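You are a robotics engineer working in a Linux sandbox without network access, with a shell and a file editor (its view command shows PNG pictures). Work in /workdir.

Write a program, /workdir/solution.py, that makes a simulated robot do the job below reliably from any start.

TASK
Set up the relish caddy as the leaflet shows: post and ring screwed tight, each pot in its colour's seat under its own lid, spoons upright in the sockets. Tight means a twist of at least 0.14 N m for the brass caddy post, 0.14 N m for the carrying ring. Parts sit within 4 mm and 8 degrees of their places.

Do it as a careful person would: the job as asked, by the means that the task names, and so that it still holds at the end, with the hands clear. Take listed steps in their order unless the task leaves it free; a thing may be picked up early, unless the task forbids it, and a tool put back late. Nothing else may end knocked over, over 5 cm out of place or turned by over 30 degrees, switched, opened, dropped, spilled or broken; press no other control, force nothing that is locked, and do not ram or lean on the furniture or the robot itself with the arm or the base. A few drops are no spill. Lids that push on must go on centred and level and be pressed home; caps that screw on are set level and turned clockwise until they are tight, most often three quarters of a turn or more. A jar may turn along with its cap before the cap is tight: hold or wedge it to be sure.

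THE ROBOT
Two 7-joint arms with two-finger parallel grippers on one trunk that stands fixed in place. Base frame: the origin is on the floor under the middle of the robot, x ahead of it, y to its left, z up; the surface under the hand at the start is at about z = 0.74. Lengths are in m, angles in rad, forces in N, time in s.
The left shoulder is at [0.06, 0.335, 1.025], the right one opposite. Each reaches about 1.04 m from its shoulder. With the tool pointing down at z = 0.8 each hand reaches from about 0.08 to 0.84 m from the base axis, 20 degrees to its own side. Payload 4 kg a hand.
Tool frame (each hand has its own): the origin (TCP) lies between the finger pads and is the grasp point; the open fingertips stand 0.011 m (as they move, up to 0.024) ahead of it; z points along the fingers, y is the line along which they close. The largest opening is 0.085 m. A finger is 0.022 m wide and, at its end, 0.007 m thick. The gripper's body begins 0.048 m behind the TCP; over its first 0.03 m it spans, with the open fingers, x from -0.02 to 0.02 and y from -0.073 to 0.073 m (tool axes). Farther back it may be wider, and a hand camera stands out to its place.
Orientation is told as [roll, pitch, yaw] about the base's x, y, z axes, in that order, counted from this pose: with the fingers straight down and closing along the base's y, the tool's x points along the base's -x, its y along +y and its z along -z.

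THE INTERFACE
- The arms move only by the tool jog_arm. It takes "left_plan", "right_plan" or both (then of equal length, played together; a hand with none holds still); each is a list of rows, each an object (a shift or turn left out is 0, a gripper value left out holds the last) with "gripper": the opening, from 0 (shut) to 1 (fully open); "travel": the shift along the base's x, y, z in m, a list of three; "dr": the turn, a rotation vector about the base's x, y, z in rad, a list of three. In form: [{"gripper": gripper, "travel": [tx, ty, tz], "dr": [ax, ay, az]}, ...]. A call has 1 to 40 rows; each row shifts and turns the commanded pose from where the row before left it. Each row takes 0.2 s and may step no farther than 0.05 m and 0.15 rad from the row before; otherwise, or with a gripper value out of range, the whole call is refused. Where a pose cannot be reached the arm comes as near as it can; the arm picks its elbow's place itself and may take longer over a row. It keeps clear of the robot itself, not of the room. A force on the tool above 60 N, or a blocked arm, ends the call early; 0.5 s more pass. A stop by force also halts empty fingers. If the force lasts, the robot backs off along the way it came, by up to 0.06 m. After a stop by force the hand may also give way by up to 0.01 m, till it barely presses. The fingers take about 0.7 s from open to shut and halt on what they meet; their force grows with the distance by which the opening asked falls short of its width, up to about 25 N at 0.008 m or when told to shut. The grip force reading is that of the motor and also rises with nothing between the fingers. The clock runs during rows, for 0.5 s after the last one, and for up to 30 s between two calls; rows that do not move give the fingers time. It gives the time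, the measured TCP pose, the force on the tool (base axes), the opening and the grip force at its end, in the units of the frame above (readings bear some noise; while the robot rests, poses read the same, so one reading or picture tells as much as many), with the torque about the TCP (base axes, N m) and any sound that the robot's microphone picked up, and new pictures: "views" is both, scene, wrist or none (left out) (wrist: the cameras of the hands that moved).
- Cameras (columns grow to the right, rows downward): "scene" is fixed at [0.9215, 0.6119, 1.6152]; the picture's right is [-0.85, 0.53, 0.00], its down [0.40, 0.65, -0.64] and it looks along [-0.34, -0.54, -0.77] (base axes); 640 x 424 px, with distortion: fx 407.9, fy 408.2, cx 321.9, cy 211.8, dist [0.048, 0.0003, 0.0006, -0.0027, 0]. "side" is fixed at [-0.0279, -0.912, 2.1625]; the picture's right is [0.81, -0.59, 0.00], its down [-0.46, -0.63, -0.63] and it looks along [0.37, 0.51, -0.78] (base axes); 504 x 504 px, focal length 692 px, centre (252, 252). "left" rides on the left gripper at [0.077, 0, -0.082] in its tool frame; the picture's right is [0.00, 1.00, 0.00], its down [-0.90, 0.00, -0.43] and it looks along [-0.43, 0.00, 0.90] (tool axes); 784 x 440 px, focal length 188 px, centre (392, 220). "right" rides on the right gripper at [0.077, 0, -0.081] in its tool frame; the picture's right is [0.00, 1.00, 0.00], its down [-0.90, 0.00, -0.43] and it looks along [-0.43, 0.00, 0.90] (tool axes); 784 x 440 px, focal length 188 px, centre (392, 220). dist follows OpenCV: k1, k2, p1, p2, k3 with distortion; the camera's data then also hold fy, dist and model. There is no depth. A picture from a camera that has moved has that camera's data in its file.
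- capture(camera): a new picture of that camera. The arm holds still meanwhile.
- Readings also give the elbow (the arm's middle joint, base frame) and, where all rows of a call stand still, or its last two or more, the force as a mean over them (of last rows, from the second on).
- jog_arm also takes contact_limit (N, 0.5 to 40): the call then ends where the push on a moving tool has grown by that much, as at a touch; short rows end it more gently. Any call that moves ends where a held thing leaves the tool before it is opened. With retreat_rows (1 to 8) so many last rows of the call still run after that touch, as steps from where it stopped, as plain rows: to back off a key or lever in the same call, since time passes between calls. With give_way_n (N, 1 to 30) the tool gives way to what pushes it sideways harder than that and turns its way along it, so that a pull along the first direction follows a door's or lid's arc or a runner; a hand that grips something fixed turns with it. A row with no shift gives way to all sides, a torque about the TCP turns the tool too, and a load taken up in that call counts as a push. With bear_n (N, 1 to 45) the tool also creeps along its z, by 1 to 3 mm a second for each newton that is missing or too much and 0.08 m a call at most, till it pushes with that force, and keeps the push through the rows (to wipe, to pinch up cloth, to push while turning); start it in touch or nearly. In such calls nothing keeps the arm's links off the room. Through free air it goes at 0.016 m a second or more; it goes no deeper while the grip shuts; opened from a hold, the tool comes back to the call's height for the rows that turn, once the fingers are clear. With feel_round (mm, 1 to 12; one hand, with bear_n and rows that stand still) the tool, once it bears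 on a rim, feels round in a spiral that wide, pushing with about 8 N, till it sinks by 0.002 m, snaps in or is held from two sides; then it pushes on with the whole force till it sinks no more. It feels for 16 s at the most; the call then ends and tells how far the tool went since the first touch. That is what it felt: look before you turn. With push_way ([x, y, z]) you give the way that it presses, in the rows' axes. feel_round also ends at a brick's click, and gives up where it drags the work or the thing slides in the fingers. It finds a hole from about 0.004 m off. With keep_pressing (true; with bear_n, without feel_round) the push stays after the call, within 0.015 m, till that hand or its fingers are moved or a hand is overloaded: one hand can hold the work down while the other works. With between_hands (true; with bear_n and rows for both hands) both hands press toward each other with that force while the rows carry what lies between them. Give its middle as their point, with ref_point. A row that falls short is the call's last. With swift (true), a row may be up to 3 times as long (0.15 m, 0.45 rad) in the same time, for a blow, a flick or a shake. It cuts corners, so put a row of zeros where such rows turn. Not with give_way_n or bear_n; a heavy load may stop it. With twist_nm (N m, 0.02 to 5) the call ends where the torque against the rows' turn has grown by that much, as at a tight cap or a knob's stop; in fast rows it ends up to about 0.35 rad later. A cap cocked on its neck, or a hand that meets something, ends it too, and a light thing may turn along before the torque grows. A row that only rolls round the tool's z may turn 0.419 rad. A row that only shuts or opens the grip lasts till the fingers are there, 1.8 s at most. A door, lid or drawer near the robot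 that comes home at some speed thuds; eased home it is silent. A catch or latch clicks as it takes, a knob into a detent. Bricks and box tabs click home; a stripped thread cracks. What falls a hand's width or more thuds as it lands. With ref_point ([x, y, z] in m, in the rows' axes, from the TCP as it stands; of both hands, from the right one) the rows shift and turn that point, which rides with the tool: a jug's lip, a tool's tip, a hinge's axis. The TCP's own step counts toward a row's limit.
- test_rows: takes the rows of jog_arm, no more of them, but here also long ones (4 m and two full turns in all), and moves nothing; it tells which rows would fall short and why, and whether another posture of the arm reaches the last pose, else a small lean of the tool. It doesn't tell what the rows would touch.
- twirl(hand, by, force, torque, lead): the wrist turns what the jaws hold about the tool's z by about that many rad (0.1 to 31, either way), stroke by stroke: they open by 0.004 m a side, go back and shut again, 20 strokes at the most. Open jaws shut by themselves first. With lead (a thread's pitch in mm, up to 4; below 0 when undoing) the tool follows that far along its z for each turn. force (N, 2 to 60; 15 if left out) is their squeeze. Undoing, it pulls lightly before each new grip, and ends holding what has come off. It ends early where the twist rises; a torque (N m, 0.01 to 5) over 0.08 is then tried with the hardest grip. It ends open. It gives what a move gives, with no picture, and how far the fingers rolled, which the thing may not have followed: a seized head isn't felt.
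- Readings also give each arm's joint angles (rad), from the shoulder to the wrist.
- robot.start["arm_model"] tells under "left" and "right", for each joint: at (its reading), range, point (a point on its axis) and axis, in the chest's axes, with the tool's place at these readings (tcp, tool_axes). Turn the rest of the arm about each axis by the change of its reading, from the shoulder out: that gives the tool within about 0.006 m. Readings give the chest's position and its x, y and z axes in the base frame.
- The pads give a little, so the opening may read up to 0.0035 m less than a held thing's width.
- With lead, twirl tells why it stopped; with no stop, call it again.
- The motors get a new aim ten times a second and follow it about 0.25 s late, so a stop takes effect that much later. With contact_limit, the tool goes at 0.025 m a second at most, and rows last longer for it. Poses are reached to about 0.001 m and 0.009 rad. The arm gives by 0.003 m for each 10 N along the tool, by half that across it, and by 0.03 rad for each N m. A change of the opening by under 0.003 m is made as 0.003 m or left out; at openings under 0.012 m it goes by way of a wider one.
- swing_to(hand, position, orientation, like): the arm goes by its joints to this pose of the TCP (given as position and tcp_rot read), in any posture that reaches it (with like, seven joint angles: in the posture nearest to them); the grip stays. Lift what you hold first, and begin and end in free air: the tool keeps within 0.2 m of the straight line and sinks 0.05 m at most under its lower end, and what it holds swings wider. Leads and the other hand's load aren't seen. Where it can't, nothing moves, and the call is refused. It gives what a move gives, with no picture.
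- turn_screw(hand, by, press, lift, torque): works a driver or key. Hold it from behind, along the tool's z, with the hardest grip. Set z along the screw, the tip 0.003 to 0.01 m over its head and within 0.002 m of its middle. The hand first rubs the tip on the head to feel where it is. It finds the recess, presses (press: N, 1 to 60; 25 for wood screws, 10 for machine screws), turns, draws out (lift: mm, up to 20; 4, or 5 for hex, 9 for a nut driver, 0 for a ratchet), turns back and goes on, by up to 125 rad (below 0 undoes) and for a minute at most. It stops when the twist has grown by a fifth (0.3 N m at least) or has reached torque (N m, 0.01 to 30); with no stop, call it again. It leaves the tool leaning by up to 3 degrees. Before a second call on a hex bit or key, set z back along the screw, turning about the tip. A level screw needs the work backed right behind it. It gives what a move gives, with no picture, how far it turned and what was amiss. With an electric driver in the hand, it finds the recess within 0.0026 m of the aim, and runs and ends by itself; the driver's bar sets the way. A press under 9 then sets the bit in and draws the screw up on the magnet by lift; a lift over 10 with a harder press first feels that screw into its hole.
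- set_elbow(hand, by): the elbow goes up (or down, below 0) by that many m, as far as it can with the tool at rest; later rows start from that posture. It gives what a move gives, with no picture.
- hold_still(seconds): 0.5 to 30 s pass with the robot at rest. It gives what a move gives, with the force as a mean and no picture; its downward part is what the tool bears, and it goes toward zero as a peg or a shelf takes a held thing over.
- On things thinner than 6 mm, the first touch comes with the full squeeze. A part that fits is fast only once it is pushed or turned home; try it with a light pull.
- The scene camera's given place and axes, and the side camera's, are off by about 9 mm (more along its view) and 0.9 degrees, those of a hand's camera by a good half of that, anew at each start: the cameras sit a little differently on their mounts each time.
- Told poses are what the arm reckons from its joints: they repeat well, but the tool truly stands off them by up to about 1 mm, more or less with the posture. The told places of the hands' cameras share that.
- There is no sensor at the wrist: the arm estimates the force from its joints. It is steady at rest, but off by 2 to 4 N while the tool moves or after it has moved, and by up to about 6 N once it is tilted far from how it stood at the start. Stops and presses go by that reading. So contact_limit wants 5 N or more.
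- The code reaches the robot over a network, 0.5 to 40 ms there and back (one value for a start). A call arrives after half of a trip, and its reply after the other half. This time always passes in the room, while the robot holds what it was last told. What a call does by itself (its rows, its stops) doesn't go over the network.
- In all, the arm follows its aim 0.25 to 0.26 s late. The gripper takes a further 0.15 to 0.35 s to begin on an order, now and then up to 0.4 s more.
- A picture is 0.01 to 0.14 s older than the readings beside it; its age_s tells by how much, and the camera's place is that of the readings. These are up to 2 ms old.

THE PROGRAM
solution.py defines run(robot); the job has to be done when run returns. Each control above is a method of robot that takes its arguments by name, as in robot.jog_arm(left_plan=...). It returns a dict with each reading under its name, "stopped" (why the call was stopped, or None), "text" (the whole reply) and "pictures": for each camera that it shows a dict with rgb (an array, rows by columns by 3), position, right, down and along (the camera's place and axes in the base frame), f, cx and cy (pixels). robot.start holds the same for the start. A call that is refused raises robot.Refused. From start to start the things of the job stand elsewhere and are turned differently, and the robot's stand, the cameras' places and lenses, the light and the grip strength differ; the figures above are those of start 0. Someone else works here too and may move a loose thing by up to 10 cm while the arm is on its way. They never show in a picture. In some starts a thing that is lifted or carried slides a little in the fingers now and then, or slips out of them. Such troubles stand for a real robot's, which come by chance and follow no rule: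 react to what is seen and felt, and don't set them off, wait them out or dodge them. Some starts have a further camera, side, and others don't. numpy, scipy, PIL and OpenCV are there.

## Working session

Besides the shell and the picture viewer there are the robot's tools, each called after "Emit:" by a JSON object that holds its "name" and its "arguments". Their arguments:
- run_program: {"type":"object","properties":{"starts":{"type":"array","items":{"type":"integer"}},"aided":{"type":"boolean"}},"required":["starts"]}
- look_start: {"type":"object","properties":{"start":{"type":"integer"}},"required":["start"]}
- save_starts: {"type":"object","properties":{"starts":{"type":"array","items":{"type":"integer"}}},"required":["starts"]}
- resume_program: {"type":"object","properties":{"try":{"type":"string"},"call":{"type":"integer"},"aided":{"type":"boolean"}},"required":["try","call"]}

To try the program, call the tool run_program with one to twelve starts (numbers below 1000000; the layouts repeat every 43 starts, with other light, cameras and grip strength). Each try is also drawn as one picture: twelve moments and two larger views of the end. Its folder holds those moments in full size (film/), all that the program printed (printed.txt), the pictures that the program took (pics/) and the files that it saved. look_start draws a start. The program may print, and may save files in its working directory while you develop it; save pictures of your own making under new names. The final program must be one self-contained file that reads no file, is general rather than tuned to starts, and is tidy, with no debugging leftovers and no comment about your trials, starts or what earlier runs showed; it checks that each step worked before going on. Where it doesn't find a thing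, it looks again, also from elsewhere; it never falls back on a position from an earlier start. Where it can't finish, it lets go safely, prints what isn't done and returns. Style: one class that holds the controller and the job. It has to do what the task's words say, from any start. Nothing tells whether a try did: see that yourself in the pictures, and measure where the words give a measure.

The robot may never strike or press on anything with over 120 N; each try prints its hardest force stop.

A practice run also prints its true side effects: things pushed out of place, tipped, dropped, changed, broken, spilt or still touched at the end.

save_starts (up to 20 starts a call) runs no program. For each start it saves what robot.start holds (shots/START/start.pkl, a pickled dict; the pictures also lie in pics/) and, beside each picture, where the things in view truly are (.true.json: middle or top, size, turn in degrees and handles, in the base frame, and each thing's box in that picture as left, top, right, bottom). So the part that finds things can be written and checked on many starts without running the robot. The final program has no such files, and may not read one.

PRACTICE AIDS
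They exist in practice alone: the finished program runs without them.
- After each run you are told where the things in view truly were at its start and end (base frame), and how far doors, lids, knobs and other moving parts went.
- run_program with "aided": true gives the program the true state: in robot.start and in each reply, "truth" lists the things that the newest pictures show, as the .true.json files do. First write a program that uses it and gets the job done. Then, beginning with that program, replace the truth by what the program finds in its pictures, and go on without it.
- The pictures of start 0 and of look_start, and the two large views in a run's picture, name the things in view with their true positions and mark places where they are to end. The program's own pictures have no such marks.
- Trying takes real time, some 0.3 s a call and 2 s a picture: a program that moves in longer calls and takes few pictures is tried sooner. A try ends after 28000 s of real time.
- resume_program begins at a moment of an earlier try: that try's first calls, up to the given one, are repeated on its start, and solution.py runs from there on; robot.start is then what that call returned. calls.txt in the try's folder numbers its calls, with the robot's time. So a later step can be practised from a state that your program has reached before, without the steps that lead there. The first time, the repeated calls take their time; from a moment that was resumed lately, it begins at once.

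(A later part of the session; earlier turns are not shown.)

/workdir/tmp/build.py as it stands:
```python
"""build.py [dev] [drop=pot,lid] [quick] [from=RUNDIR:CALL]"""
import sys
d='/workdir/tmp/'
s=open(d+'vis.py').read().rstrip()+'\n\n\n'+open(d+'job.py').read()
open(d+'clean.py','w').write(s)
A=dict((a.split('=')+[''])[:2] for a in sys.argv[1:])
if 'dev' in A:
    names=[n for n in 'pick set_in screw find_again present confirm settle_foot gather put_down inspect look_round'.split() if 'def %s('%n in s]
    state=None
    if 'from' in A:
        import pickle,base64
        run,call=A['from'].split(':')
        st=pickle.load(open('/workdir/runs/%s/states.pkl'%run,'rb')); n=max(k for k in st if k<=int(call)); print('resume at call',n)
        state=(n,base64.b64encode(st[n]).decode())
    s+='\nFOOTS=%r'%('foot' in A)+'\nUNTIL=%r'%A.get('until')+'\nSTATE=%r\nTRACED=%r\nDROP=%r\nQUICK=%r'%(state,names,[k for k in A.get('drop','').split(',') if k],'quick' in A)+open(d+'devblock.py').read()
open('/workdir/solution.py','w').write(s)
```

```bash
cd /workdir; sed -n 800,1172p tmp/job.py
```

```text
        tilt = self.righting_tilt(axis)
        if upright:
            tilt = np.clip(tilt, -52, 52)
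        else:
            tilt = np.clip(tilt - np.copysign(90, tilt), -25, 20) * (abs(axis[1]) < 0.5)
        for spot, yaw in product(self.tray_spots[part.kind.hand] + SPARE_SPOTS, range(0, 360, 15)):
            R = attitude(yaw, tilt)
            laid = Record(p=np.zeros(3), R=R @ load.R, shape=part.shape, kind=part.kind)
            p = at_height(spot - middle(laid), TRAY - lowest(laid)) - R @ load.p
            options.append((self.spot_merit(hand, spot, (p, R), upright), spot, p, R))
        merit, spot, p, R = max(options, key=lambda option: option[0])
        if merit == -np.inf:
            raise RuntimeError(f'there is no place to put the {part.name} down')
        part.spots_tried.append(spot)
        if not self.travel(hand, p + 0.035 * UP, R):
            p, R = self.aim[hand][0] + (TRAY - lowest(part)) * UP, self.aim[hand][1]
        if self.holding(hand):
            self.move(hand, p - 0.008 * UP, R, 0.004, contact_limit=7)
        self.release(hand, part)

    # Setting in

    def carrier(self, part):
        """The part that this one goes on."""
        if part.kind is LID:
            return self.pots[COLOURS.index(part.name.split()[0])]
        return self.foot if part is self.turntable else self.post if part is self.ring else self.turntable

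    def place_of(self, part):
        """Where the base of a part belongs, by the latest measure of what carries it."""
        base = self.carrier(part)
        offset = base.R @ part.berth if base is self.turntable else 0
        return at_height(base.p + offset, TABLE + part.kind.seat - PITCH * THREAD_TURNS * part.tight)

    def in_place(self, part, match=None):
        """Whether the part, or a match for it, stands upright in its place."""
        match = match or part
        error = middle(match, part.kind) - self.place_of(part) - part.kind.top / 2 * UP
        level = angle_between(match.R[:, 2], UP) < (8 if part.kind is SPOON else 5)
        return level and abs(error[2]) < 0.003 and np.linalg.norm(error[:2]) < 0.007

    def carrying_pose(self, hand, base, yaw):
        """The tool's pose at which the held part stands upright with its base at the given point."""
        load, R = self.load[hand], self.aim[hand][1]
        R = aligning(R @ load.R[:, 2], UP) @ R
        R = spin(yaw - yaw_of(hand, R)) @ R
        return base - R @ load.p, R

    def heading_for(self, part):
        """The tool's heading while the part is set in; a threaded part leaves the wrist room to turn clockwise."""
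        if part.kind in (POT, LID):
            return self.facing(part.berth)
        return self.front() + 20 if part.kind is SPOON else 40 if part is self.turntable else 290

    def line_up(self, view):
        """Shifts a view by the little that it differs from the one in which the turntable was measured."""
        view.mount = Record(**vars(view.mount))
        fit([self.turntable], [view], [0] * 6, self.known(), mount_slack=[0.002] * 3 + [0.003] * 3)
        return view

    def measure_place(self, part, own, across):
        """Measures what the part is to go on, and tells whether it was seen."""
        table = self.turntable
        if part is table:
            return self.still_there(self.foot, across)
        if not self.track([own], table) and not self.seek([own, across], table, table.p[:2], (0.12, 0.12)):
            return False
        self.line_up(across)
        if part.kind in (RING, LID):
            self.track([own, across], self.carrier(part), 0.002)
        return True

    def set_in(self, part):
        """Lines the held part up over its place and lowers it. Tells whether it went all the way in."""
        sort, hand = part.kind, part.kind.hand
        for nudge in NUDGES:
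            yaw = self.heading_for(part)
            planned, R = self.carrying_pose(hand, self.place_of(part) + (sort.lead + 0.024) * UP, yaw)
            if not (self.travel(hand, planned, R) and self.holding(hand)):
                return False
            across = self.look_across(OTHER[hand], self.place_of(part) + (0.024 + sort.top / 2) * UP)
            own = self.look(hand)
            if not (self.holding(hand) and self.measure_place(part, own, across)):
                return False
            slid = self.measure_load(hand, [own, across])
            mouth = self.place_of(part) + (sort.lead + 0.004) * UP + spin(yaw) @ [*nudge, 0] * 1e-3
            p, R = self.carrying_pose(hand, mouth, yaw)
            if np.linalg.norm((p - planned)[:2]) > 0.012 or slid > 0.009:
                self.rest(OTHER[hand])
                continue
            if self.move(hand, p, R, 0.005, contact_limit=7):
                for _ in range(3):
                    error = (mouth - part.p) * [1, 1, 0]
                    if np.linalg.norm(error) < 0.0004:
                        break
                    self.shift(hand, 0.6 * error)
                self.shift(hand, -(sort.lead + 0.008) * UP, step=0.003, contact_limit=7)
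            if not self.holding(hand):
                return False
            if part.p[2] < TABLE + sort.seat + (0.016 if sort is SPOON else 0.0025):
                part.p, part.mounted = self.place_of(part), True
                return True
            self.move(hand, at_height(self.aim[hand][0], planned[2]), step=0.01)
        return False

    def sits_right(self, part, views):
        """Tells whether the views show the part in its place. A spoon may lean, and mirrors the colours round it."""
        slack = [0.003, 0.003, 0.003, 0.04, 0.04, 0.2 * bool(part.kind.period)]
        leans = [np.zeros(3)] + [0.06 * way(heading) for heading in range(0, 360, 60) if part.kind is SPOON]
        poses = [(self.place_of(part), turn(lean) @ aligning(part.R[:, 2], UP) @ part.R) for lean in leans]
        match = self.best_match(part, views, poses, lattice(0.002, 0.001), slack, 3)
        if not match.score.merit:
            return False
        evidence = match.score.edges if part.kind is SPOON else match.score.merit
        return evidence > 0.75 * part.kind.least and self.in_place(part, match)

    def look_round(self, point):
        """Views of a point on the caddy from both sides and from above, lined up with each other."""
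        views = []
        for hand in 'right', 'left':
            self.rest(OTHER[hand])
            views.append(self.look_across(hand, point + 0.04 * way(130 * SIDE[hand]) + 0.03 * UP))
        views += self.look_over('left', point, 0.2)
        if not self.track(views[-2:], self.turntable):
            self.find_again(self.turntable)
        self.rest('left')
        return [self.line_up(view) for view in views]

    def confirm(self, part):
        """Checks with both cameras that a released part sits in its place."""
        hand = part.kind.hand
        own = self.look(hand)
        across = self.look_across(OTHER[hand], self.place_of(part) + (0.024 + part.kind.top / 2) * UP)
        self.rest(OTHER[hand])
        self.track([own], self.turntable)
        return (self.sits_right(part, [own, self.line_up(across)])
                or self.sits_right(part, self.look_round(middle(part))))

    def install(self, part):
        """Tries to bring a part to its place, and finds out where it is if it doesn't get there."""
        hand = part.kind.hand
        part.attempts += 1
        if part.attempts > 10 or part.tight:
            raise RuntimeError(f'the {part.name} does not go into its place')
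        if not part.fallen or np.linalg.norm((middle(part) - self.foot.p)[:2]) > 0.16:
            self.make_way(part)
        if part.fallen or self.choose_grasp(part) is None:
            self.gather(part)
        elif self.pick(part):
            self.lift(hand)
        if self.holding(hand) and self.set_in(part):
            if part.kind in (POST, RING):
                self.screw(part)
            self.release(hand, part)
            part.done = self.confirm(part)
        if not part.done:
            self.drop_everything()
            part.mounted = False
            self.find_again(part)
            part.done = part.mounted and part.tight == (part.kind in (POST, RING))

    def drop_everything(self):
        """Puts down what a hand still holds, with the other hand out of the way."""
        for hand in SHOULDER:
            if self.holding(hand):
                self.rest(OTHER[hand])
                self.put_down(hand, self.load[hand].part.kind is not SPOON)
            self.load[hand] = None

    # The stand

    def suits_foot(self, place, spare):
        """Whether the left hand can turn the ring over a place, and the turntable has room there.

        The leaflet stands behind the line of the spoon rack.
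        """
        return (place[0] + spare < self.rack.p[0] - 0.025
                and within_reach('left', at_height(place, 0.955 + spare), attitude(40))
                and self.gap(place + 1e-3 * circle(24, 98), self.foot) > 0.012 + spare)

    def settle_foot(self):
        """Measures the foot from above, and draws it to the nearest suitable place if it doesn't stand on one."""
        foot = self.foot
        foot.mounted = False
        for _ in range(6):
            tilt = 0 if within_reach('left', at_height(foot.p, 0.86), attitude(40)) else 15
            view = self.look_from('left', at_height(foot.p, 0.86), attitude(40, tilt))
            if not self.track([view], foot):
                self.find_again(foot)
                continue
            places = foot.p + sorted(lattice(0.14, 0.004), key=np.linalg.norm)
            goal = next((place for place in places if self.suits_foot(place, 0.012)), None)
            if goal is None or self.suits_foot(foot.p, 0):
                foot.mounted = foot.done = True
                return
            if self.pick(foot):
                self.shift('left', 0.004 * UP)
                self.shift('left', (goal - foot.p) * [1, 1, 0], step=0.005)
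                self.shift('left', -0.007 * UP, step=0.002, contact_limit=12)
                foot.p = at_height(foot.p, TABLE)
                self.release('left', foot)
        raise RuntimeError('the foot could not be set on a suitable place')

    def tight(self):
        """Tries the thread with the twist asked for. The fingers end open."""
        reply = self.robot.twirl(hand='left', by=0.8, force=40, torque=TWIST, lead=1e3 * PITCH)
        self.note('left', reply)
        return 'rose to the torque' in reply['text']

    def grip_anew(self, part):
        """Lets go of a threaded part, winds the wrist back, looks whether the caddy has shifted, and grips again."""
        sort, hand, axis = part.kind, 'left', part.p
        yaw = 290 - (290 - bearing(part.R[:, 0])) % sort.period if sort.period else 290
        self.grip(hand, 0.056 if sort is RING else 0.038, bound=True)
        self.move(hand, *grasp_pose(part, yaw, 0))
        seen = self.track([self.look(hand)], self.turntable)
        shifted = seen and np.linalg.norm((self.turntable.p - axis)[:2]) > 0.0025
        part.p = at_height(self.turntable.p, axis[2]) if shifted else axis
        if shifted:
            self.move(hand, *grasp_pose(part, yaw, 0))
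        self.grip(hand, 0, bound=True)
        return abs(self.opening(hand) - sort.width) < 0.0035

    def screw(self, part):
        """Turns the held part down its thread, stroke by stroke, till it is tight."""
        hand, turned, full = 'left', 0.0, 360 * THREAD_TURNS
        self.rest('right')
        part.p = self.aim[hand][0] + self.aim[hand][1] @ self.load[hand].p
        self.load[hand] = None
        while turned < full + 1080:
            (p, R), yaw = self.aim[hand], yaw_of(hand, self.aim[hand][1])
            stroke = min(yaw - 50, full - turned if turned < full - 5 else np.inf)
            angles = np.linspace(0, stroke, int(stroke / 8.3) + 2)[1:]
            poses = [(part.p + spin(-a) @ (p - part.p) - UP * PITCH * a / 360, spin(-a) @ R) for a in angles]
            free = self.follow(hand, poses, bound=True, twist_nm=0.4)
            turned += yaw - yaw_of(hand, self.aim[hand][1])
            part.tight = bool(turned > full - 5 or not free) and self.tight()
            part.p = at_height(part.p, TABLE + part.kind.seat - PITCH * min(turned / 360, THREAD_TURNS))
            part.R = spin(yaw_of(hand, self.aim[hand][1]))
            if part.tight:
                return
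            if not self.grip_anew(part):
                break
        self.release(hand, part)
        raise RuntimeError(f'the {part.name} does not get tight')

    # The load

    def front(self):
        """The heading at which the right hand works best on the turntable."""
        return min(bearing(self.turntable.p - SHOULDER['right']) - 15, 42)

    def facing(self, berth):
        """The heading from a place on the turntable toward its middle."""
        return self.front() + wrap(bearing(-self.turntable.R @ berth) - self.front())

    def cage_pose(self, heading, z):
        """The right hand's pose with its fingertips on both sides of the socket that faces the heading."""
        R = attitude((heading + self.front()) / 2, 30)
        socket = at_height(self.turntable.p, z) - SOCKET_RADIUS * way(heading)
        return socket - R[:, 2] * (reach_of_tips(0.018) - 0.004), R

    def holds_spoon(self, socket):
        return any(spoon.mounted and np.allclose(spoon.berth, socket) for spoon in self.spoons)

    def watch_turntable(self):
        """Measures the turntable from the front."""
        place = at_height(self.turntable.p, 0.885) - 0.075 * way(self.front())
        if not self.track([self.look_from('right', place, attitude(self.front(), 20))], self.turntable):
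            self.find_again(self.turntable)

    def present(self, berth, heading, tolerance):
        """Turns the turntable, by a socket between the fingers, till a place on it faces the heading."""
        hand, low = 'right', TABLE + 0.043
        for _ in range(6):
            needed = wrap(heading - self.facing(berth))
            if abs(needed) < tolerance:
                return
            front = self.front()
            handiest = front - np.clip(needed, -100, 100) / 2
            start = self.facing(min((socket for socket in SOCKETS if abs(self.facing(socket) - front) < 58),
                                    key=lambda near: abs(self.facing(near) - handiest) + 30 * self.holds_spoon(near)))
            end = np.clip(start + needed, front - 55, front + 55)
            if not self.travel(hand, *self.cage_pose(start, low + 0.045), 0.026):
                continue
            if self.move(hand, *self.cage_pose(start, low), 0.005, contact_limit=8):
                self.grip(hand, 0.018)
                arc = np.linspace(start, end, int(abs(end - start) / 6) + 2)[1:]
                self.follow(hand, [self.cage_pose(a, low) for a in arc])
                self.grip(hand, 0.026)
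                moved = Record(p=self.turntable.p, R=spin(end - start) @ self.turntable.R, score=Record(merit=1.0))
                self.adopt(self.turntable, moved)
            self.shift(hand, -0.06 * self.aim[hand][1][:, 2], step=0.015)
            self.watch_turntable()
        raise RuntimeError('the turntable does not turn as it should')

    # The job

    def make_way(self, part):
        """Gets the place of a part ready for it."""
        self.rest(OTHER[part.kind.hand])
        if part is self.turntable:
            self.settle_foot()
        elif part.kind in (POT, LID):
            self.present(part.berth, self.front(), 12)
        elif part.kind is SPOON:
            heading = self.front() + 45
            empty = [socket for socket in SOCKETS if not self.holds_spoon(socket)]
            part.berth = min(empty, key=lambda socket: (heading + 20 - self.facing(socket)) % 360)
            self.present(part.berth, heading, 10)

    def prepare(self):
        """Finds all the parts and calibrates both hand cameras."""
        for hand in SHOULDER:
            if self.now[f'{hand}_joint angles'][6] < 0:
                self.take_up_posture(hand)
        self.rest('left')
        views = self.get_to_know('right', self.pots + self.lids, self.pots + self.lids, [
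            ([0, 0, 0.145], -170, 0), ([0, 0, 0.145], -85, 0), ([0, 0, 0.145], 0, 0),
            ([0.03, 0, 0.12], 25, 30), ([0.11, -0.06, 0.15], 0, 30), ([0.11, 0.06, 0.15], 0, 30)])
        self.find_spoons(views[-2:])
        self.rest('right')
        self.get_to_know('left', self.parts[:4], [self.turntable], [
            ([0, 0, 0.135], 280, 0), ([0, 0, 0.135], 195, 0), ([0, 0, 0.135], 110, 0), ([0.03, -0.08, 0.145], 25, 0)])
        self.locate_left_tray()

    def urgency(self, part):
        """Orders the parts of a step: one that is begun, then the nearest; stubborn ones and fallen spoons last."""
        return (part.kind is SPOON and part.fallen, part.attempts if part.attempts > 3 else -min(part.attempts, 1),
                np.linalg.norm(part.p - self.foot.p))

    def assemble(self):
        """Installs what is not yet in place, in the leaflet's order."""
        for group in [self.turntable], [self.post], [self.ring], self.pots, self.lids, self.spoons:
            while not all(part.done for part in group):
                self.install(min((part for part in group if not part.done), key=self.urgency))

    def inspect(self):
        """Tells whether the whole load still sits in its place; a lid that does so vouches for its pot."""
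        views = self.look_round(at_height(self.turntable.p, 0.84))
        for part in self.spoons + self.lids + self.pots:
            if part.kind is POT and self.lids[self.pots.index(part)].done:
                continue
            if not (self.sits_right(part, views) or self.sits_right(part, self.look_round(middle(part)))):
                part.mounted = False
                self.find_again(part)
                part.done = part.mounted
        return all(part.done for part in self.parts)

    def let_go(self):
        """Puts down what is held and draws both hands back."""
        for step in self.drop_everything, lambda: self.rest('right'), lambda: self.rest('left'):
            try:
                step()
            except (RuntimeError, self.robot.Refused) as trouble:
                print('Trouble while letting go:', trouble)

    def run(self):
        try:
            self.prepare()
            for _ in range(3):
                self.assemble()
                if self.inspect():
                    break
        except (RuntimeError, self.robot.Refused) as trouble:
            print('Stopped:', trouble)
        self.let_go()
        undone = [part.name for part in self.parts if not part.done]
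        print('Not done: ' + ', '.join(undone) if undone else 'The caddy is set up.')


def run(robot):
    RelishCaddy(robot).run()
```

```bash
cd /workdir; python3 tmp/build.py; python3 -c "import ast;ast.parse(open('solution.py').read())"; wc solution.py; cat tmp/dg2.py
```

```text
 1692 11033 87885 solution.py
import sys,re
for run in sys.argv[1:]:
    print('==',run)
    for l in open('/workdir/runs/%s/log.txt'%run):
        l=re.sub(r' +',' ',l.rstrip())
        if re.search(r'INJECT|HOLD|FOUND|GRASP|SKIP|SHORT|force|touch stop|seek_fallen.*NOT|NOTHING|RESET|left the tool',l):
            m=re.search(r'touch stop \[([^\]]*)\]',l)
            if m and max(abs(float(x)) for x in m.group(1).split())<9: continue
            l=re.sub(r' F \[.*| cpu \d+| \d+s(?= )','',l); print(l[:120])
        else:
            m=re.search(r'err\[([^\]]*)\]',l)
            if m and max(abs(float(x)) for x in m.group(1).split())>5 and int(l.split()[0])>30 and 'still_there spoon' not in l: print(re.sub(r' \d+s(?= )','',l)[:120])
```

Emit:
{"name": "run_program", "arguments": {"starts": [72,73,74,75,76,77,78,79,80,82]}}

```text
start 72: the program ran to its end; ended at 1103 s after 581 calls; force stops 0; side effects: none; picture: runs/037_start72/film.png
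truly, at the start (base frame, m): caddy foot middle [0.632, 0.072, 0.773], turned 33.0 degrees; caddy turntable middle [0.611, 0.402, 0.761], turned -57.0 degrees; red relish pot middle [0.633, -0.255, 0.771], turned -90.0 degrees; red pot lid middle [0.543, -0.179, 0.759], turned -90.0 degrees; green relish pot middle [0.633, -0.103, 0.771], turned -90.0 degrees; green pot lid middle [0.544, -0.331, 0.759], turned -90.0 degrees; yellow relish pot middle [0.634, -0.331, 0.771], turned -90.0 degrees; yellow pot lid middle [0.543, -0.103, 0.759], turned -90.0 degrees; blue relish pot middle [0.633, -0.179, 0.771], turned -90.0 degrees; blue pot lid middle [0.543, -0.255, 0.759], turned -90.0 degrees; relish spoon middle [0.715, -0.127, 0.793], turned -90.0 degrees; relish spoon middle [0.715, -0.187, 0.793], turned -90.0 degrees; relish spoon middle [0.716, -0.247, 0.793], turned -90.0 degrees; relish spoon middle [0.716, -0.307, 0.793], turned -90.0 degrees; brass caddy post middle [0.681, 0.25, 0.791], turned -92.0 degrees; carrying ring middle [0.531, 0.255, 0.771], turned -92.0 degrees
truly, at the end (base frame, m): caddy foot middle [0.632, 0.072, 0.773], turned 27.0 degrees; caddy turntable middle [0.632, 0.072, 0.777], turned 155.0 degrees; red relish pot middle [0.689, 0.092, 0.795], turned 115.0 degrees; red pot lid middle [0.69, 0.091, 0.831], turned 113.0 degrees; green relish pot middle [0.612, 0.129, 0.795], turned -164.0 degrees; green pot lid middle [0.613, 0.128, 0.831], turned -164.0 degrees; yellow relish pot middle [0.575, 0.052, 0.795], turned -71.0 degrees; yellow pot lid middle [0.576, 0.052, 0.831], turned -69.0 degrees; blue relish pot middle [0.652, 0.015, 0.795], turned 19.0 degrees; blue pot lid middle [0.652, 0.014, 0.831], turned 20.0 degrees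; relish spoon middle [0.559, 0.108, 0.817], turned -148.0 degrees; relish spoon middle [0.665, 0.15, 0.817], turned 122.0 degrees; relish spoon middle [0.709, 0.037, 0.817], turned 41.0 degrees; relish spoon middle [0.597, -0.005, 0.817], turned -39.0 degrees; brass caddy post middle [0.632, 0.072, 0.843], turned 162.0 degrees; carrying ring middle [0.632, 0.072, 0.909], turned 103.0 degrees
The caddy is set up.

start 73: the program ran to its end; ended at 1017 s after 535 calls; force stops 0; side effects: none; picture: runs/037_start73/film.png
truly, at the start (base frame, m): caddy foot middle [0.634, 0.132, 0.773], turned 17.0 degrees; caddy turntable middle [0.665, 0.441, 0.761], turned -56.0 degrees; red relish pot middle [0.68, -0.198, 0.771], turned -90.0 degrees; red pot lid middle [0.59, -0.122, 0.759], turned -90.0 degrees; green relish pot middle [0.68, -0.046, 0.771], turned -90.0 degrees; green pot lid middle [0.59, -0.274, 0.759], turned -90.0 degrees; yellow relish pot middle [0.68, -0.274, 0.771], turned -90.0 degrees; yellow pot lid middle [0.59, -0.046, 0.759], turned -90.0 degrees; blue relish pot middle [0.68, -0.122, 0.771], turned -90.0 degrees; blue pot lid middle [0.59, -0.198, 0.759], turned -90.0 degrees; relish spoon middle [0.762, -0.07, 0.793], turned -90.0 degrees; relish spoon middle [0.762, -0.13, 0.793], turned -90.0 degrees; relish spoon middle [0.762, -0.19, 0.793], turned -90.0 degrees; relish spoon middle [0.762, -0.25, 0.793], turned -90.0 degrees; brass caddy post middle [0.738, 0.291, 0.791], turned -91.0 degrees; carrying ring middle [0.589, 0.292, 0.771], turned -91.0 degrees
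truly, at the end (base frame, m): caddy foot middle [0.634, 0.133, 0.773], turned 14.0 degrees; caddy turntable middle [0.634, 0.132, 0.777], turned 158.0 degrees; red relish pot middle [0.69, 0.155, 0.795], turned 114.0 degrees; red pot lid middle [0.691, 0.154, 0.831], turned 110.0 degrees; green relish pot middle [0.611, 0.188, 0.795], turned -162.0 degrees; green pot lid middle [0.612, 0.187, 0.831], turned -161.0 degrees; yellow relish pot middle [0.578, 0.109, 0.795], turned -67.0 degrees; yellow pot lid middle [0.579, 0.11, 0.831], turned -67.0 degrees; blue relish pot middle [0.657, 0.076, 0.795], turned 19.0 degrees; blue pot lid middle [0.657, 0.076, 0.831], turned 24.0 degrees; relish spoon middle [0.553, 0.162, 0.817], turned -145.0 degrees; relish spoon middle [0.663, 0.208, 0.817], turned 125.0 degrees; relish spoon middle [0.714, 0.1, 0.817], turned 51.0 degrees; relish spoon middle [0.604, 0.056, 0.817], turned -46.0 degrees; brass caddy post middle [0.634, 0.133, 0.843], turned 166.0 degrees; carrying ring middle [0.634, 0.133, 0.909], turned 106.0 degrees
The caddy is set up.

start 74: the program ran to its end; ended at 1065 s after 571 calls; force stops 0; side effects: none; picture: runs/037_start74/film.png
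truly, at the start (base frame, m): caddy foot middle [0.672, 0.099, 0.773], turned -80.0 degrees; caddy turntable middle [0.654, 0.419, 0.761], turned -51.0 degrees; red relish pot middle [0.683, -0.226, 0.771], turned -90.0 degrees; red pot lid middle [0.593, -0.15, 0.759], turned -90.0 degrees; green relish pot middle [0.682, -0.074, 0.771], turned -90.0 degrees; green pot lid middle [0.594, -0.302, 0.759], turned -90.0 degrees; yellow relish pot middle [0.684, -0.302, 0.771], turned -90.0 degrees; yellow pot lid middle [0.592, -0.074, 0.759], turned -90.0 degrees; blue relish pot middle [0.683, -0.15, 0.771], turned -90.0 degrees; blue pot lid middle [0.593, -0.226, 0.759], turned -90.0 degrees; relish spoon middle [0.765, -0.097, 0.793], turned -90.0 degrees; relish spoon middle [0.765, -0.157, 0.793], turned -90.0 degrees; relish spoon middle [0.765, -0.217, 0.793], turned -90.0 degrees; relish spoon middle [0.766, -0.277, 0.793], turned -90.0 degrees; brass caddy post middle [0.738, 0.274, 0.791], turned -86.0 degrees; carrying ring middle [0.588, 0.265, 0.771], turned -86.0 degrees
truly, at the end (base frame, m): caddy foot middle [0.606, 0.105, 0.773], turned -72.0 degrees; caddy turntable middle [0.606, 0.105, 0.777], turned 158.0 degrees; red relish pot middle [0.662, 0.128, 0.795], turned 111.0 degrees; red pot lid middle [0.663, 0.127, 0.831], turned 111.0 degrees; green relish pot middle [0.583, 0.161, 0.795], turned -161.0 degrees; green pot lid middle [0.584, 0.16, 0.831], turned -152.0 degrees; yellow relish pot middle [0.55, 0.082, 0.795], turned -66.0 degrees; yellow pot lid middle [0.551, 0.083, 0.831], turned -66.0 degrees; blue relish pot middle [0.629, 0.049, 0.795], turned 21.0 degrees; blue pot lid middle [0.628, 0.049, 0.831], turned 28.0 degrees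; relish spoon middle [0.531, 0.137, 0.817], turned -146.0 degrees; relish spoon middle [0.635, 0.185, 0.817], turned 124.0 degrees; relish spoon middle [0.685, 0.077, 0.817], turned 37.0 degrees; relish spoon middle [0.574, 0.027, 0.817], turned -46.0 degrees; brass caddy post middle [0.606, 0.105, 0.843], turned 169.0 degrees; carrying ring middle [0.606, 0.105, 0.909], turned 107.0 degrees
The caddy is set up.

start 75: the program ran to its end; ended at 1016 s after 537 calls; force stops 0; side effects: none; picture: runs/037_start75/film.png
truly, at the start (base frame, m): caddy foot middle [0.649, 0.237, 0.773], turned 145.0 degrees; caddy turntable middle [0.606, 0.578, 0.761], turned -52.0 degrees; red relish pot middle [0.629, -0.093, 0.771], turned -90.0 degrees; red pot lid middle [0.539, -0.017, 0.759], turned -90.0 degrees; green relish pot middle [0.629, 0.059, 0.771], turned -90.0 degrees; green pot lid middle [0.539, -0.169, 0.759], turned -90.0 degrees; yellow relish pot middle [0.629, -0.169, 0.771], turned -90.0 degrees; yellow pot lid middle [0.539, 0.059, 0.759], turned -90.0 degrees; blue relish pot middle [0.629, -0.017, 0.771], turned -90.0 degrees; blue pot lid middle [0.539, -0.093, 0.759], turned -90.0 degrees; relish spoon middle [0.712, 0.034, 0.793], turned -90.0 degrees; relish spoon middle [0.711, -0.026, 0.793], turned -90.0 degrees; relish spoon middle [0.711, -0.086, 0.793], turned -90.0 degrees; relish spoon middle [0.711, -0.146, 0.793], turned -90.0 degrees; brass caddy post middle [0.689, 0.432, 0.791], turned -87.0 degrees; carrying ring middle [0.539, 0.424, 0.771], turned -87.0 degrees
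truly, at the end (base frame, m): caddy foot middle [0.648, 0.237, 0.773], turned 144.0 degrees; caddy turntable middle [0.649, 0.237, 0.777], turned 163.0 degrees; red relish pot middle [0.703, 0.265, 0.795], turned 114.0 degrees; red pot lid middle [0.703, 0.264, 0.831], turned 115.0 degrees; green relish pot middle [0.621, 0.29, 0.795], turned -156.0 degrees; green pot lid middle [0.622, 0.29, 0.831], turned -156.0 degrees; yellow relish pot middle [0.595, 0.209, 0.795], turned -62.0 degrees; yellow pot lid middle [0.596, 0.21, 0.831], turned -61.0 degrees; blue relish pot middle [0.677, 0.183, 0.795], turned 27.0 degrees; blue pot lid middle [0.676, 0.183, 0.831], turned 28.0 degrees; relish spoon middle [0.571, 0.262, 0.817], turned -140.0 degrees; relish spoon middle [0.671, 0.32, 0.817], turned 130.0 degrees; relish spoon middle [0.732, 0.212, 0.817], turned 43.0 degrees; relish spoon middle [0.625, 0.157, 0.817], turned -41.0 degrees; brass caddy post middle [0.648, 0.237, 0.843], turned 173.0 degrees; carrying ring middle [0.648, 0.237, 0.909], turned 108.0 degrees
The caddy is set up.

start 76: the program ran to its end; ended at 1050 s after 543 calls; force stops 0; side effects: none; picture: runs/037_start76/film.png
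truly, at the start (base frame, m): caddy foot middle [0.584, 0.126, 0.773], turned 13.0 degrees; caddy turntable middle [0.614, 0.47, 0.761], turned -55.0 degrees; red relish pot middle [0.63, -0.198, 0.771], turned -90.0 degrees; red pot lid middle [0.54, -0.122, 0.759], turned -90.0 degrees; green relish pot middle [0.63, -0.046, 0.771], turned -90.0 degrees; green pot lid middle [0.54, -0.274, 0.759], turned -90.0 degrees; yellow relish pot middle [0.63, -0.274, 0.771], turned -90.0 degrees; yellow pot lid middle [0.54, -0.046, 0.759], turned -90.0 degrees; blue relish pot middle [0.63, -0.122, 0.771], turned -90.0 degrees; blue pot lid middle [0.54, -0.198, 0.759], turned -90.0 degrees; relish spoon middle [0.712, -0.07, 0.793], turned -90.0 degrees; relish spoon middle [0.712, -0.13, 0.793], turned -90.0 degrees; relish spoon middle [0.712, -0.19, 0.793], turned -90.0 degrees; relish spoon middle [0.712, -0.25, 0.793], turned -90.0 degrees; brass caddy post middle [0.688, 0.32, 0.791], turned -90.0 degrees; carrying ring middle [0.538, 0.321, 0.771], turned -90.0 degrees
truly, at the end (base frame, m): caddy foot middle [0.584, 0.126, 0.773], turned 8.0 degrees; caddy turntable middle [0.584, 0.126, 0.777], turned 160.0 degrees; red relish pot middle [0.64, 0.151, 0.795], turned 108.0 degrees; red pot lid middle [0.64, 0.15, 0.831], turned 112.0 degrees; green relish pot middle [0.56, 0.181, 0.795], turned -160.0 degrees; green pot lid middle [0.561, 0.181, 0.831], turned -159.0 degrees; yellow relish pot middle [0.529, 0.101, 0.795], turned -66.0 degrees; yellow pot lid middle [0.53, 0.102, 0.831], turned -65.0 degrees; blue relish pot middle [0.609, 0.071, 0.795], turned 24.0 degrees; blue pot lid middle [0.609, 0.07, 0.831], turned 18.0 degrees; relish spoon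 middle [0.503, 0.153, 0.817], turned -144.0 degrees; relish spoon middle [0.611, 0.207, 0.817], turned 126.0 degrees; relish spoon middle [0.662, 0.095, 0.817], turned 48.0 degrees; relish spoon middle [0.555, 0.047, 0.817], turned -44.0 degrees; brass caddy post middle [0.584, 0.126, 0.843], turned 165.0 degrees; carrying ring middle [0.584, 0.126, 0.909], turned 105.0 degrees
The caddy is set up.

start 77: the program ran to its end; ended at 1014 s after 535 calls; force stops 0; side effects: none; picture: runs/037_start77/film.png
truly, at the start (base frame, m): caddy foot middle [0.624, 0.129, 0.773], turned 102.0 degrees; caddy turntable middle [0.67, 0.499, 0.761], turned -54.0 degrees; red relish pot middle [0.68, -0.198, 0.771], turned -90.0 degrees; red pot lid middle [0.59, -0.122, 0.759], turned -90.0 degrees; green relish pot middle [0.68, -0.046, 0.771], turned -90.0 degrees; green pot lid middle [0.59, -0.274, 0.759], turned -90.0 degrees; yellow relish pot middle [0.68, -0.274, 0.771], turned -90.0 degrees; yellow pot lid middle [0.59, -0.046, 0.759], turned -90.0 degrees; blue relish pot middle [0.68, -0.122, 0.771], turned -90.0 degrees; blue pot lid middle [0.59, -0.198, 0.759], turned -90.0 degrees; relish spoon middle [0.762, -0.07, 0.793], turned -90.0 degrees; relish spoon middle [0.762, -0.13, 0.793], turned -90.0 degrees; relish spoon middle [0.762, -0.19, 0.793], turned -90.0 degrees; relish spoon middle [0.762, -0.25, 0.793], turned -90.0 degrees; brass caddy post middle [0.746, 0.35, 0.791], turned -89.0 degrees; carrying ring middle [0.596, 0.348, 0.771], turned -89.0 degrees
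truly, at the end (base frame, m): caddy foot middle [0.624, 0.129, 0.773], turned 102.0 degrees; caddy turntable middle [0.624, 0.129, 0.777], turned 158.0 degrees; red relish pot middle [0.681, 0.152, 0.795], turned 110.0 degrees; red pot lid middle [0.681, 0.151, 0.831], turned 110.0 degrees; green relish pot middle [0.602, 0.185, 0.795], turned -161.0 degrees; green pot lid middle [0.603, 0.184, 0.831], turned -162.0 degrees; yellow relish pot middle [0.568, 0.106, 0.795], turned -67.0 degrees; yellow pot lid middle [0.569, 0.107, 0.831], turned -67.0 degrees; blue relish pot middle [0.647, 0.073, 0.795], turned 21.0 degrees; blue pot lid middle [0.647, 0.072, 0.831], turned 22.0 degrees; relish spoon middle [0.545, 0.157, 0.817], turned -146.0 degrees; relish spoon middle [0.659, 0.205, 0.817], turned 124.0 degrees; relish spoon middle [0.703, 0.1, 0.817], turned 38.0 degrees; relish spoon middle [0.593, 0.051, 0.817], turned -46.0 degrees; brass caddy post middle [0.624, 0.129, 0.843], turned 170.0 degrees; carrying ring middle [0.624, 0.129, 0.909], turned 110.0 degrees
The caddy is set up.

start 78: the program ran to its end; ended at 1064 s after 561 calls; force stops 0; side effects: none; picture: runs/037_start78/film.png
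truly, at the start (base frame, m): caddy foot middle [0.671, 0.156, 0.773], turned -8.0 degrees; caddy turntable middle [0.585, 0.48, 0.761], turned -43.0 degrees; red relish pot middle [0.63, -0.198, 0.771], turned -90.0 degrees; red pot lid middle [0.54, -0.122, 0.759], turned -90.0 degrees; green relish pot middle [0.63, -0.046, 0.771], turned -90.0 degrees; green pot lid middle [0.54, -0.274, 0.759], turned -90.0 degrees; yellow relish pot middle [0.63, -0.274, 0.771], turned -90.0 degrees; yellow pot lid middle [0.54, -0.046, 0.759], turned -90.0 degrees; blue relish pot middle [0.63, -0.122, 0.771], turned -90.0 degrees; blue pot lid middle [0.54, -0.198, 0.759], turned -90.0 degrees; relish spoon middle [0.712, -0.07, 0.793], turned -90.0 degrees; relish spoon middle [0.712, -0.13, 0.793], turned -90.0 degrees; relish spoon middle [0.712, -0.19, 0.793], turned -90.0 degrees; relish spoon middle [0.712, -0.25, 0.793], turned -90.0 degrees; brass caddy post middle [0.69, 0.349, 0.791], turned -78.0 degrees; carrying ring middle [0.543, 0.317, 0.771], turned -78.0 degrees
truly, at the end (base frame, m): caddy foot middle [0.672, 0.156, 0.773], turned -11.0 degrees; caddy turntable middle [0.672, 0.156, 0.777], turned 159.0 degrees; red relish pot middle [0.728, 0.18, 0.795], turned 113.0 degrees; red pot lid middle [0.728, 0.179, 0.831], turned 111.0 degrees; green relish pot middle [0.649, 0.212, 0.795], turned -161.0 degrees; green pot lid middle [0.649, 0.211, 0.831], turned -160.0 degrees; yellow relish pot middle [0.616, 0.133, 0.795], turned -67.0 degrees; yellow pot lid middle [0.617, 0.134, 0.831], turned -66.0 degrees; blue relish pot middle [0.695, 0.1, 0.795], turned 22.0 degrees; blue pot lid middle [0.695, 0.1, 0.831], turned 22.0 degrees; relish spoon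 middle [0.591, 0.187, 0.817], turned -145.0 degrees; relish spoon middle [0.702, 0.234, 0.817], turned 125.0 degrees; relish spoon middle [0.752, 0.128, 0.817], turned 41.0 degrees; relish spoon middle [0.641, 0.078, 0.817], turned -46.0 degrees; brass caddy post middle [0.672, 0.156, 0.843], turned 180.0 degrees; carrying ring middle [0.672, 0.156, 0.909], turned 105.0 degrees
The caddy is set up.

start 79: the program ran to its end; ended at 1063 s after 563 calls; force stops 0; side effects: none; picture: runs/037_start79/film.png
truly, at the start (base frame, m): caddy foot middle [0.618, 0.136, 0.773], turned 72.0 degrees; caddy turntable middle [0.62, 0.47, 0.761], turned -54.0 degrees; red relish pot middle [0.632, -0.205, 0.771], turned -91.0 degrees; red pot lid middle [0.543, -0.128, 0.759], turned -91.0 degrees; green relish pot middle [0.633, -0.053, 0.771], turned -91.0 degrees; green pot lid middle [0.541, -0.28, 0.759], turned -91.0 degrees; yellow relish pot middle [0.631, -0.281, 0.771], turned -91.0 degrees; yellow pot lid middle [0.543, -0.052, 0.759], turned -91.0 degrees; blue relish pot middle [0.633, -0.129, 0.771], turned -91.0 degrees; blue pot lid middle [0.542, -0.204, 0.759], turned -91.0 degrees; relish spoon middle [0.715, -0.078, 0.793], turned -91.0 degrees; relish spoon middle [0.715, -0.138, 0.793], turned -91.0 degrees; relish spoon middle [0.714, -0.198, 0.793], turned -91.0 degrees; relish spoon middle [0.714, -0.258, 0.793], turned -91.0 degrees; brass caddy post middle [0.697, 0.321, 0.791], turned -89.0 degrees; carrying ring middle [0.547, 0.319, 0.771], turned -89.0 degrees
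truly, at the end (base frame, m): caddy foot middle [0.619, 0.136, 0.773], turned 69.0 degrees; caddy turntable middle [0.619, 0.136, 0.777], turned 159.0 degrees; red relish pot middle [0.675, 0.16, 0.795], turned 110.0 degrees; red pot lid middle [0.675, 0.159, 0.831], turned 111.0 degrees; green relish pot middle [0.595, 0.191, 0.795], turned -161.0 degrees; green pot lid middle [0.596, 0.191, 0.831], turned -160.0 degrees; yellow relish pot middle [0.564, 0.112, 0.795], turned -67.0 degrees; yellow pot lid middle [0.564, 0.113, 0.831], turned -66.0 degrees; blue relish pot middle [0.643, 0.081, 0.795], turned 23.0 degrees; blue pot lid middle [0.642, 0.08, 0.831], turned 24.0 degrees; relish spoon middle [0.544, 0.164, 0.817], turned -144.0 degrees; relish spoon middle [0.65, 0.217, 0.817], turned 126.0 degrees; relish spoon middle [0.699, 0.109, 0.817], turned 41.0 degrees; relish spoon middle [0.592, 0.058, 0.817], turned -46.0 degrees; brass caddy post middle [0.619, 0.136, 0.843], turned 167.0 degrees; carrying ring middle [0.619, 0.136, 0.909], turned -133.0 degrees
The caddy is set up.

start 80: the program ran to its end; ended at 1060 s after 566 calls; force stops 0; side effects: none; picture: runs/037_start80/film.png
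truly, at the start (base frame, m): caddy foot middle [0.59, 0.103, 0.773], turned -42.0 degrees; caddy turntable middle [0.651, 0.436, 0.761], turned -50.0 degrees; red relish pot middle [0.683, -0.239, 0.771], turned -88.0 degrees; red pot lid middle [0.59, -0.167, 0.759], turned -88.0 degrees; green relish pot middle [0.676, -0.087, 0.771], turned -88.0 degrees; green pot lid middle [0.596, -0.319, 0.759], turned -88.0 degrees; yellow relish pot middle [0.686, -0.315, 0.771], turned -88.0 degrees; yellow pot lid middle [0.586, -0.091, 0.759], turned -88.0 degrees; blue relish pot middle [0.679, -0.163, 0.771], turned -88.0 degrees; blue pot lid middle [0.593, -0.243, 0.759], turned -88.0 degrees; relish spoon middle [0.759, -0.108, 0.793], turned -88.0 degrees; relish spoon middle [0.762, -0.168, 0.793], turned -88.0 degrees; relish spoon middle [0.764, -0.228, 0.793], turned -88.0 degrees; relish spoon middle [0.767, -0.288, 0.793], turned -88.0 degrees; brass caddy post middle [0.738, 0.293, 0.791], turned -85.0 degrees; carrying ring middle [0.588, 0.281, 0.771], turned -85.0 degrees
truly, at the end (base frame, m): caddy foot middle [0.59, 0.103, 0.773], turned -42.0 degrees; caddy turntable middle [0.591, 0.103, 0.777], turned 159.0 degrees; red relish pot middle [0.647, 0.126, 0.795], turned 113.0 degrees; red pot lid middle [0.647, 0.125, 0.831], turned 113.0 degrees; green relish pot middle [0.567, 0.158, 0.795], turned -157.0 degrees; green pot lid middle [0.568, 0.158, 0.831], turned -158.0 degrees; yellow relish pot middle [0.535, 0.079, 0.795], turned -61.0 degrees; yellow pot lid middle [0.536, 0.08, 0.831], turned -67.0 degrees; blue relish pot middle [0.614, 0.047, 0.795], turned 29.0 degrees; blue pot lid middle [0.613, 0.046, 0.831], turned 26.0 degrees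; relish spoon middle [0.516, 0.133, 0.817], turned -145.0 degrees; relish spoon middle [0.62, 0.184, 0.817], turned 127.0 degrees; relish spoon middle [0.67, 0.075, 0.817], turned 46.0 degrees; relish spoon middle [0.56, 0.024, 0.817], turned -43.0 degrees; brass caddy post middle [0.59, 0.103, 0.843], turned 175.0 degrees; carrying ring middle [0.59, 0.103, 0.909], turned 110.0 degrees
The caddy is set up.

start 82: the program ran to its end; ended at 1049 s after 561 calls; force stops 0; side effects: none; picture: runs/037_start82/film.png
truly, at the start (base frame, m): caddy foot middle [0.604, 0.14, 0.773], turned -82.0 degrees; caddy turntable middle [0.599, 0.47, 0.761], turned -52.0 degrees; red relish pot middle [0.63, -0.198, 0.771], turned -90.0 degrees; red pot lid middle [0.54, -0.122, 0.759], turned -90.0 degrees; green relish pot middle [0.63, -0.046, 0.771], turned -90.0 degrees; green pot lid middle [0.54, -0.274, 0.759], turned -90.0 degrees; yellow relish pot middle [0.63, -0.274, 0.771], turned -90.0 degrees; yellow pot lid middle [0.54, -0.046, 0.759], turned -90.0 degrees; blue relish pot middle [0.63, -0.122, 0.771], turned -90.0 degrees; blue pot lid middle [0.54, -0.198, 0.759], turned -90.0 degrees; relish spoon middle [0.712, -0.07, 0.793], turned -90.0 degrees; relish spoon middle [0.712, -0.13, 0.793], turned -90.0 degrees; relish spoon middle [0.712, -0.19, 0.793], turned -90.0 degrees; relish spoon middle [0.712, -0.25, 0.793], turned -90.0 degrees; brass caddy post middle [0.682, 0.324, 0.791], turned -87.0 degrees; carrying ring middle [0.532, 0.317, 0.771], turned -87.0 degrees
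truly, at the end (base frame, m): caddy foot middle [0.604, 0.141, 0.773], turned -86.0 degrees; caddy turntable middle [0.604, 0.14, 0.777], turned 159.0 degrees; red relish pot middle [0.66, 0.164, 0.795], turned 111.0 degrees; red pot lid middle [0.661, 0.163, 0.831], turned 117.0 degrees; green relish pot middle [0.581, 0.196, 0.795], turned -165.0 degrees; green pot lid middle [0.582, 0.195, 0.831], turned -159.0 degrees; yellow relish pot middle [0.549, 0.117, 0.795], turned -67.0 degrees; yellow pot lid middle [0.549, 0.118, 0.831], turned -66.0 degrees; blue relish pot middle [0.628, 0.085, 0.795], turned 22.0 degrees; blue pot lid middle [0.627, 0.085, 0.831], turned 24.0 degrees; relish spoon middle [0.527, 0.173, 0.817], turned -145.0 degrees; relish spoon middle [0.633, 0.222, 0.817], turned 125.0 degrees; relish spoon middle [0.685, 0.112, 0.817], turned 39.0 degrees; relish spoon middle [0.577, 0.062, 0.817], turned -44.0 degrees; brass caddy post middle [0.604, 0.141, 0.843], turned 169.0 degrees; carrying ring middle [0.604, 0.141, 0.909], turned 106.0 degrees
The caddy is set up.
```

```bash
cd /workdir; cmp solution.py tmp/clean.py && echo same; ls runs/037_start72; cat runs/037_start72/printed.txt; head -c 1500 runs/037_start72/calls.txt; echo; for d in runs/037_*; do echo $d $(grep -c twirl $d/calls.txt); done
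```

```text
same
calls.txt
film
film.png
pics
printed.txt
solution.py
The caddy is set up.
1 1.3 s jog_arm
2 17.0 s swing_to
3 22.9 s jog_arm
4 25.9 s jog_arm
5 25.9 s capture
6 28.4 s jog_arm
7 28.4 s capture
8 36.0 s jog_arm
9 36.0 s capture
10 39.0 s jog_arm
11 39.0 s capture
12 41.9 s jog_arm
13 41.9 s capture
14 44.5 s jog_arm
15 44.5 s capture
16 46.5 s jog_arm
17 46.5 s capture
18 48.1 s jog_arm
19 48.1 s capture
20 67.4 s jog_arm
21 72.5 s jog_arm
22 72.5 s capture
23 75.1 s jog_arm
24 75.1 s capture
25 91.1 s jog_arm
26 91.1 s capture
27 94.5 s jog_arm
28 94.5 s capture
29 97.5 s jog_arm
30 97.5 s capture
31 100.9 s jog_arm
32 100.9 s capture
33 105.4 s jog_arm
34 105.4 s capture
35 108.5 s jog_arm
36 108.5 s capture
37 109.5 s jog_arm
38 111.4 s jog_arm
39 111.4 s capture
40 113.2 s jog_arm
41 114.7 s jog_arm
42 120.7 s jog_arm
43 120.7 s capture
44 122.2 s jog_arm
45 122.2 s capture
46 128.2 s jog_arm
47 128.2 s capture
48 129.7 s jog_arm
49 129.7 s capture
50 142.8 s jog_arm
51 142.8 s capture
52 145.9 s jog_arm
53 145.9 s capture
54 146.9 s jog_arm
55 148.8 s jog_arm
56 148.8 s capture
57 151.3 s jog_arm
58 153.4 s jog_arm
59 153.4 s capture
60 159.4 s jog_arm
61 162.3 s jog_arm
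62 162.3 s capture
63 162.4 s capture
64 164.9 s jog_arm
65 165.6 s jog_arm
66 166.3 s jog_arm
67 167.0 s jog_arm
68 171.4 s jog_arm
69 172.8 s jog_arm
70 173.8 s jog_arm
71 173.9 s capture
72 174.8 s jog_arm
73 174.8 s capture
74 177.8 s jog_arm
75 180.8 s jog_arm
76 180.8 s capture
77 181.6 s jog_arm
78 184.7 s jog_arm
79 184.7 s capture
80 186.6 s jog_arm
81 187.9 s jog_arm

runs/037_start72 2
runs/037_start73 2
runs/037_start74 2
runs/037_start75 2
runs/037_start76 2
runs/037_start77 2
runs/037_start78 2
runs/037_start79 4
runs/037_start80 2
runs/037_start82 2
```

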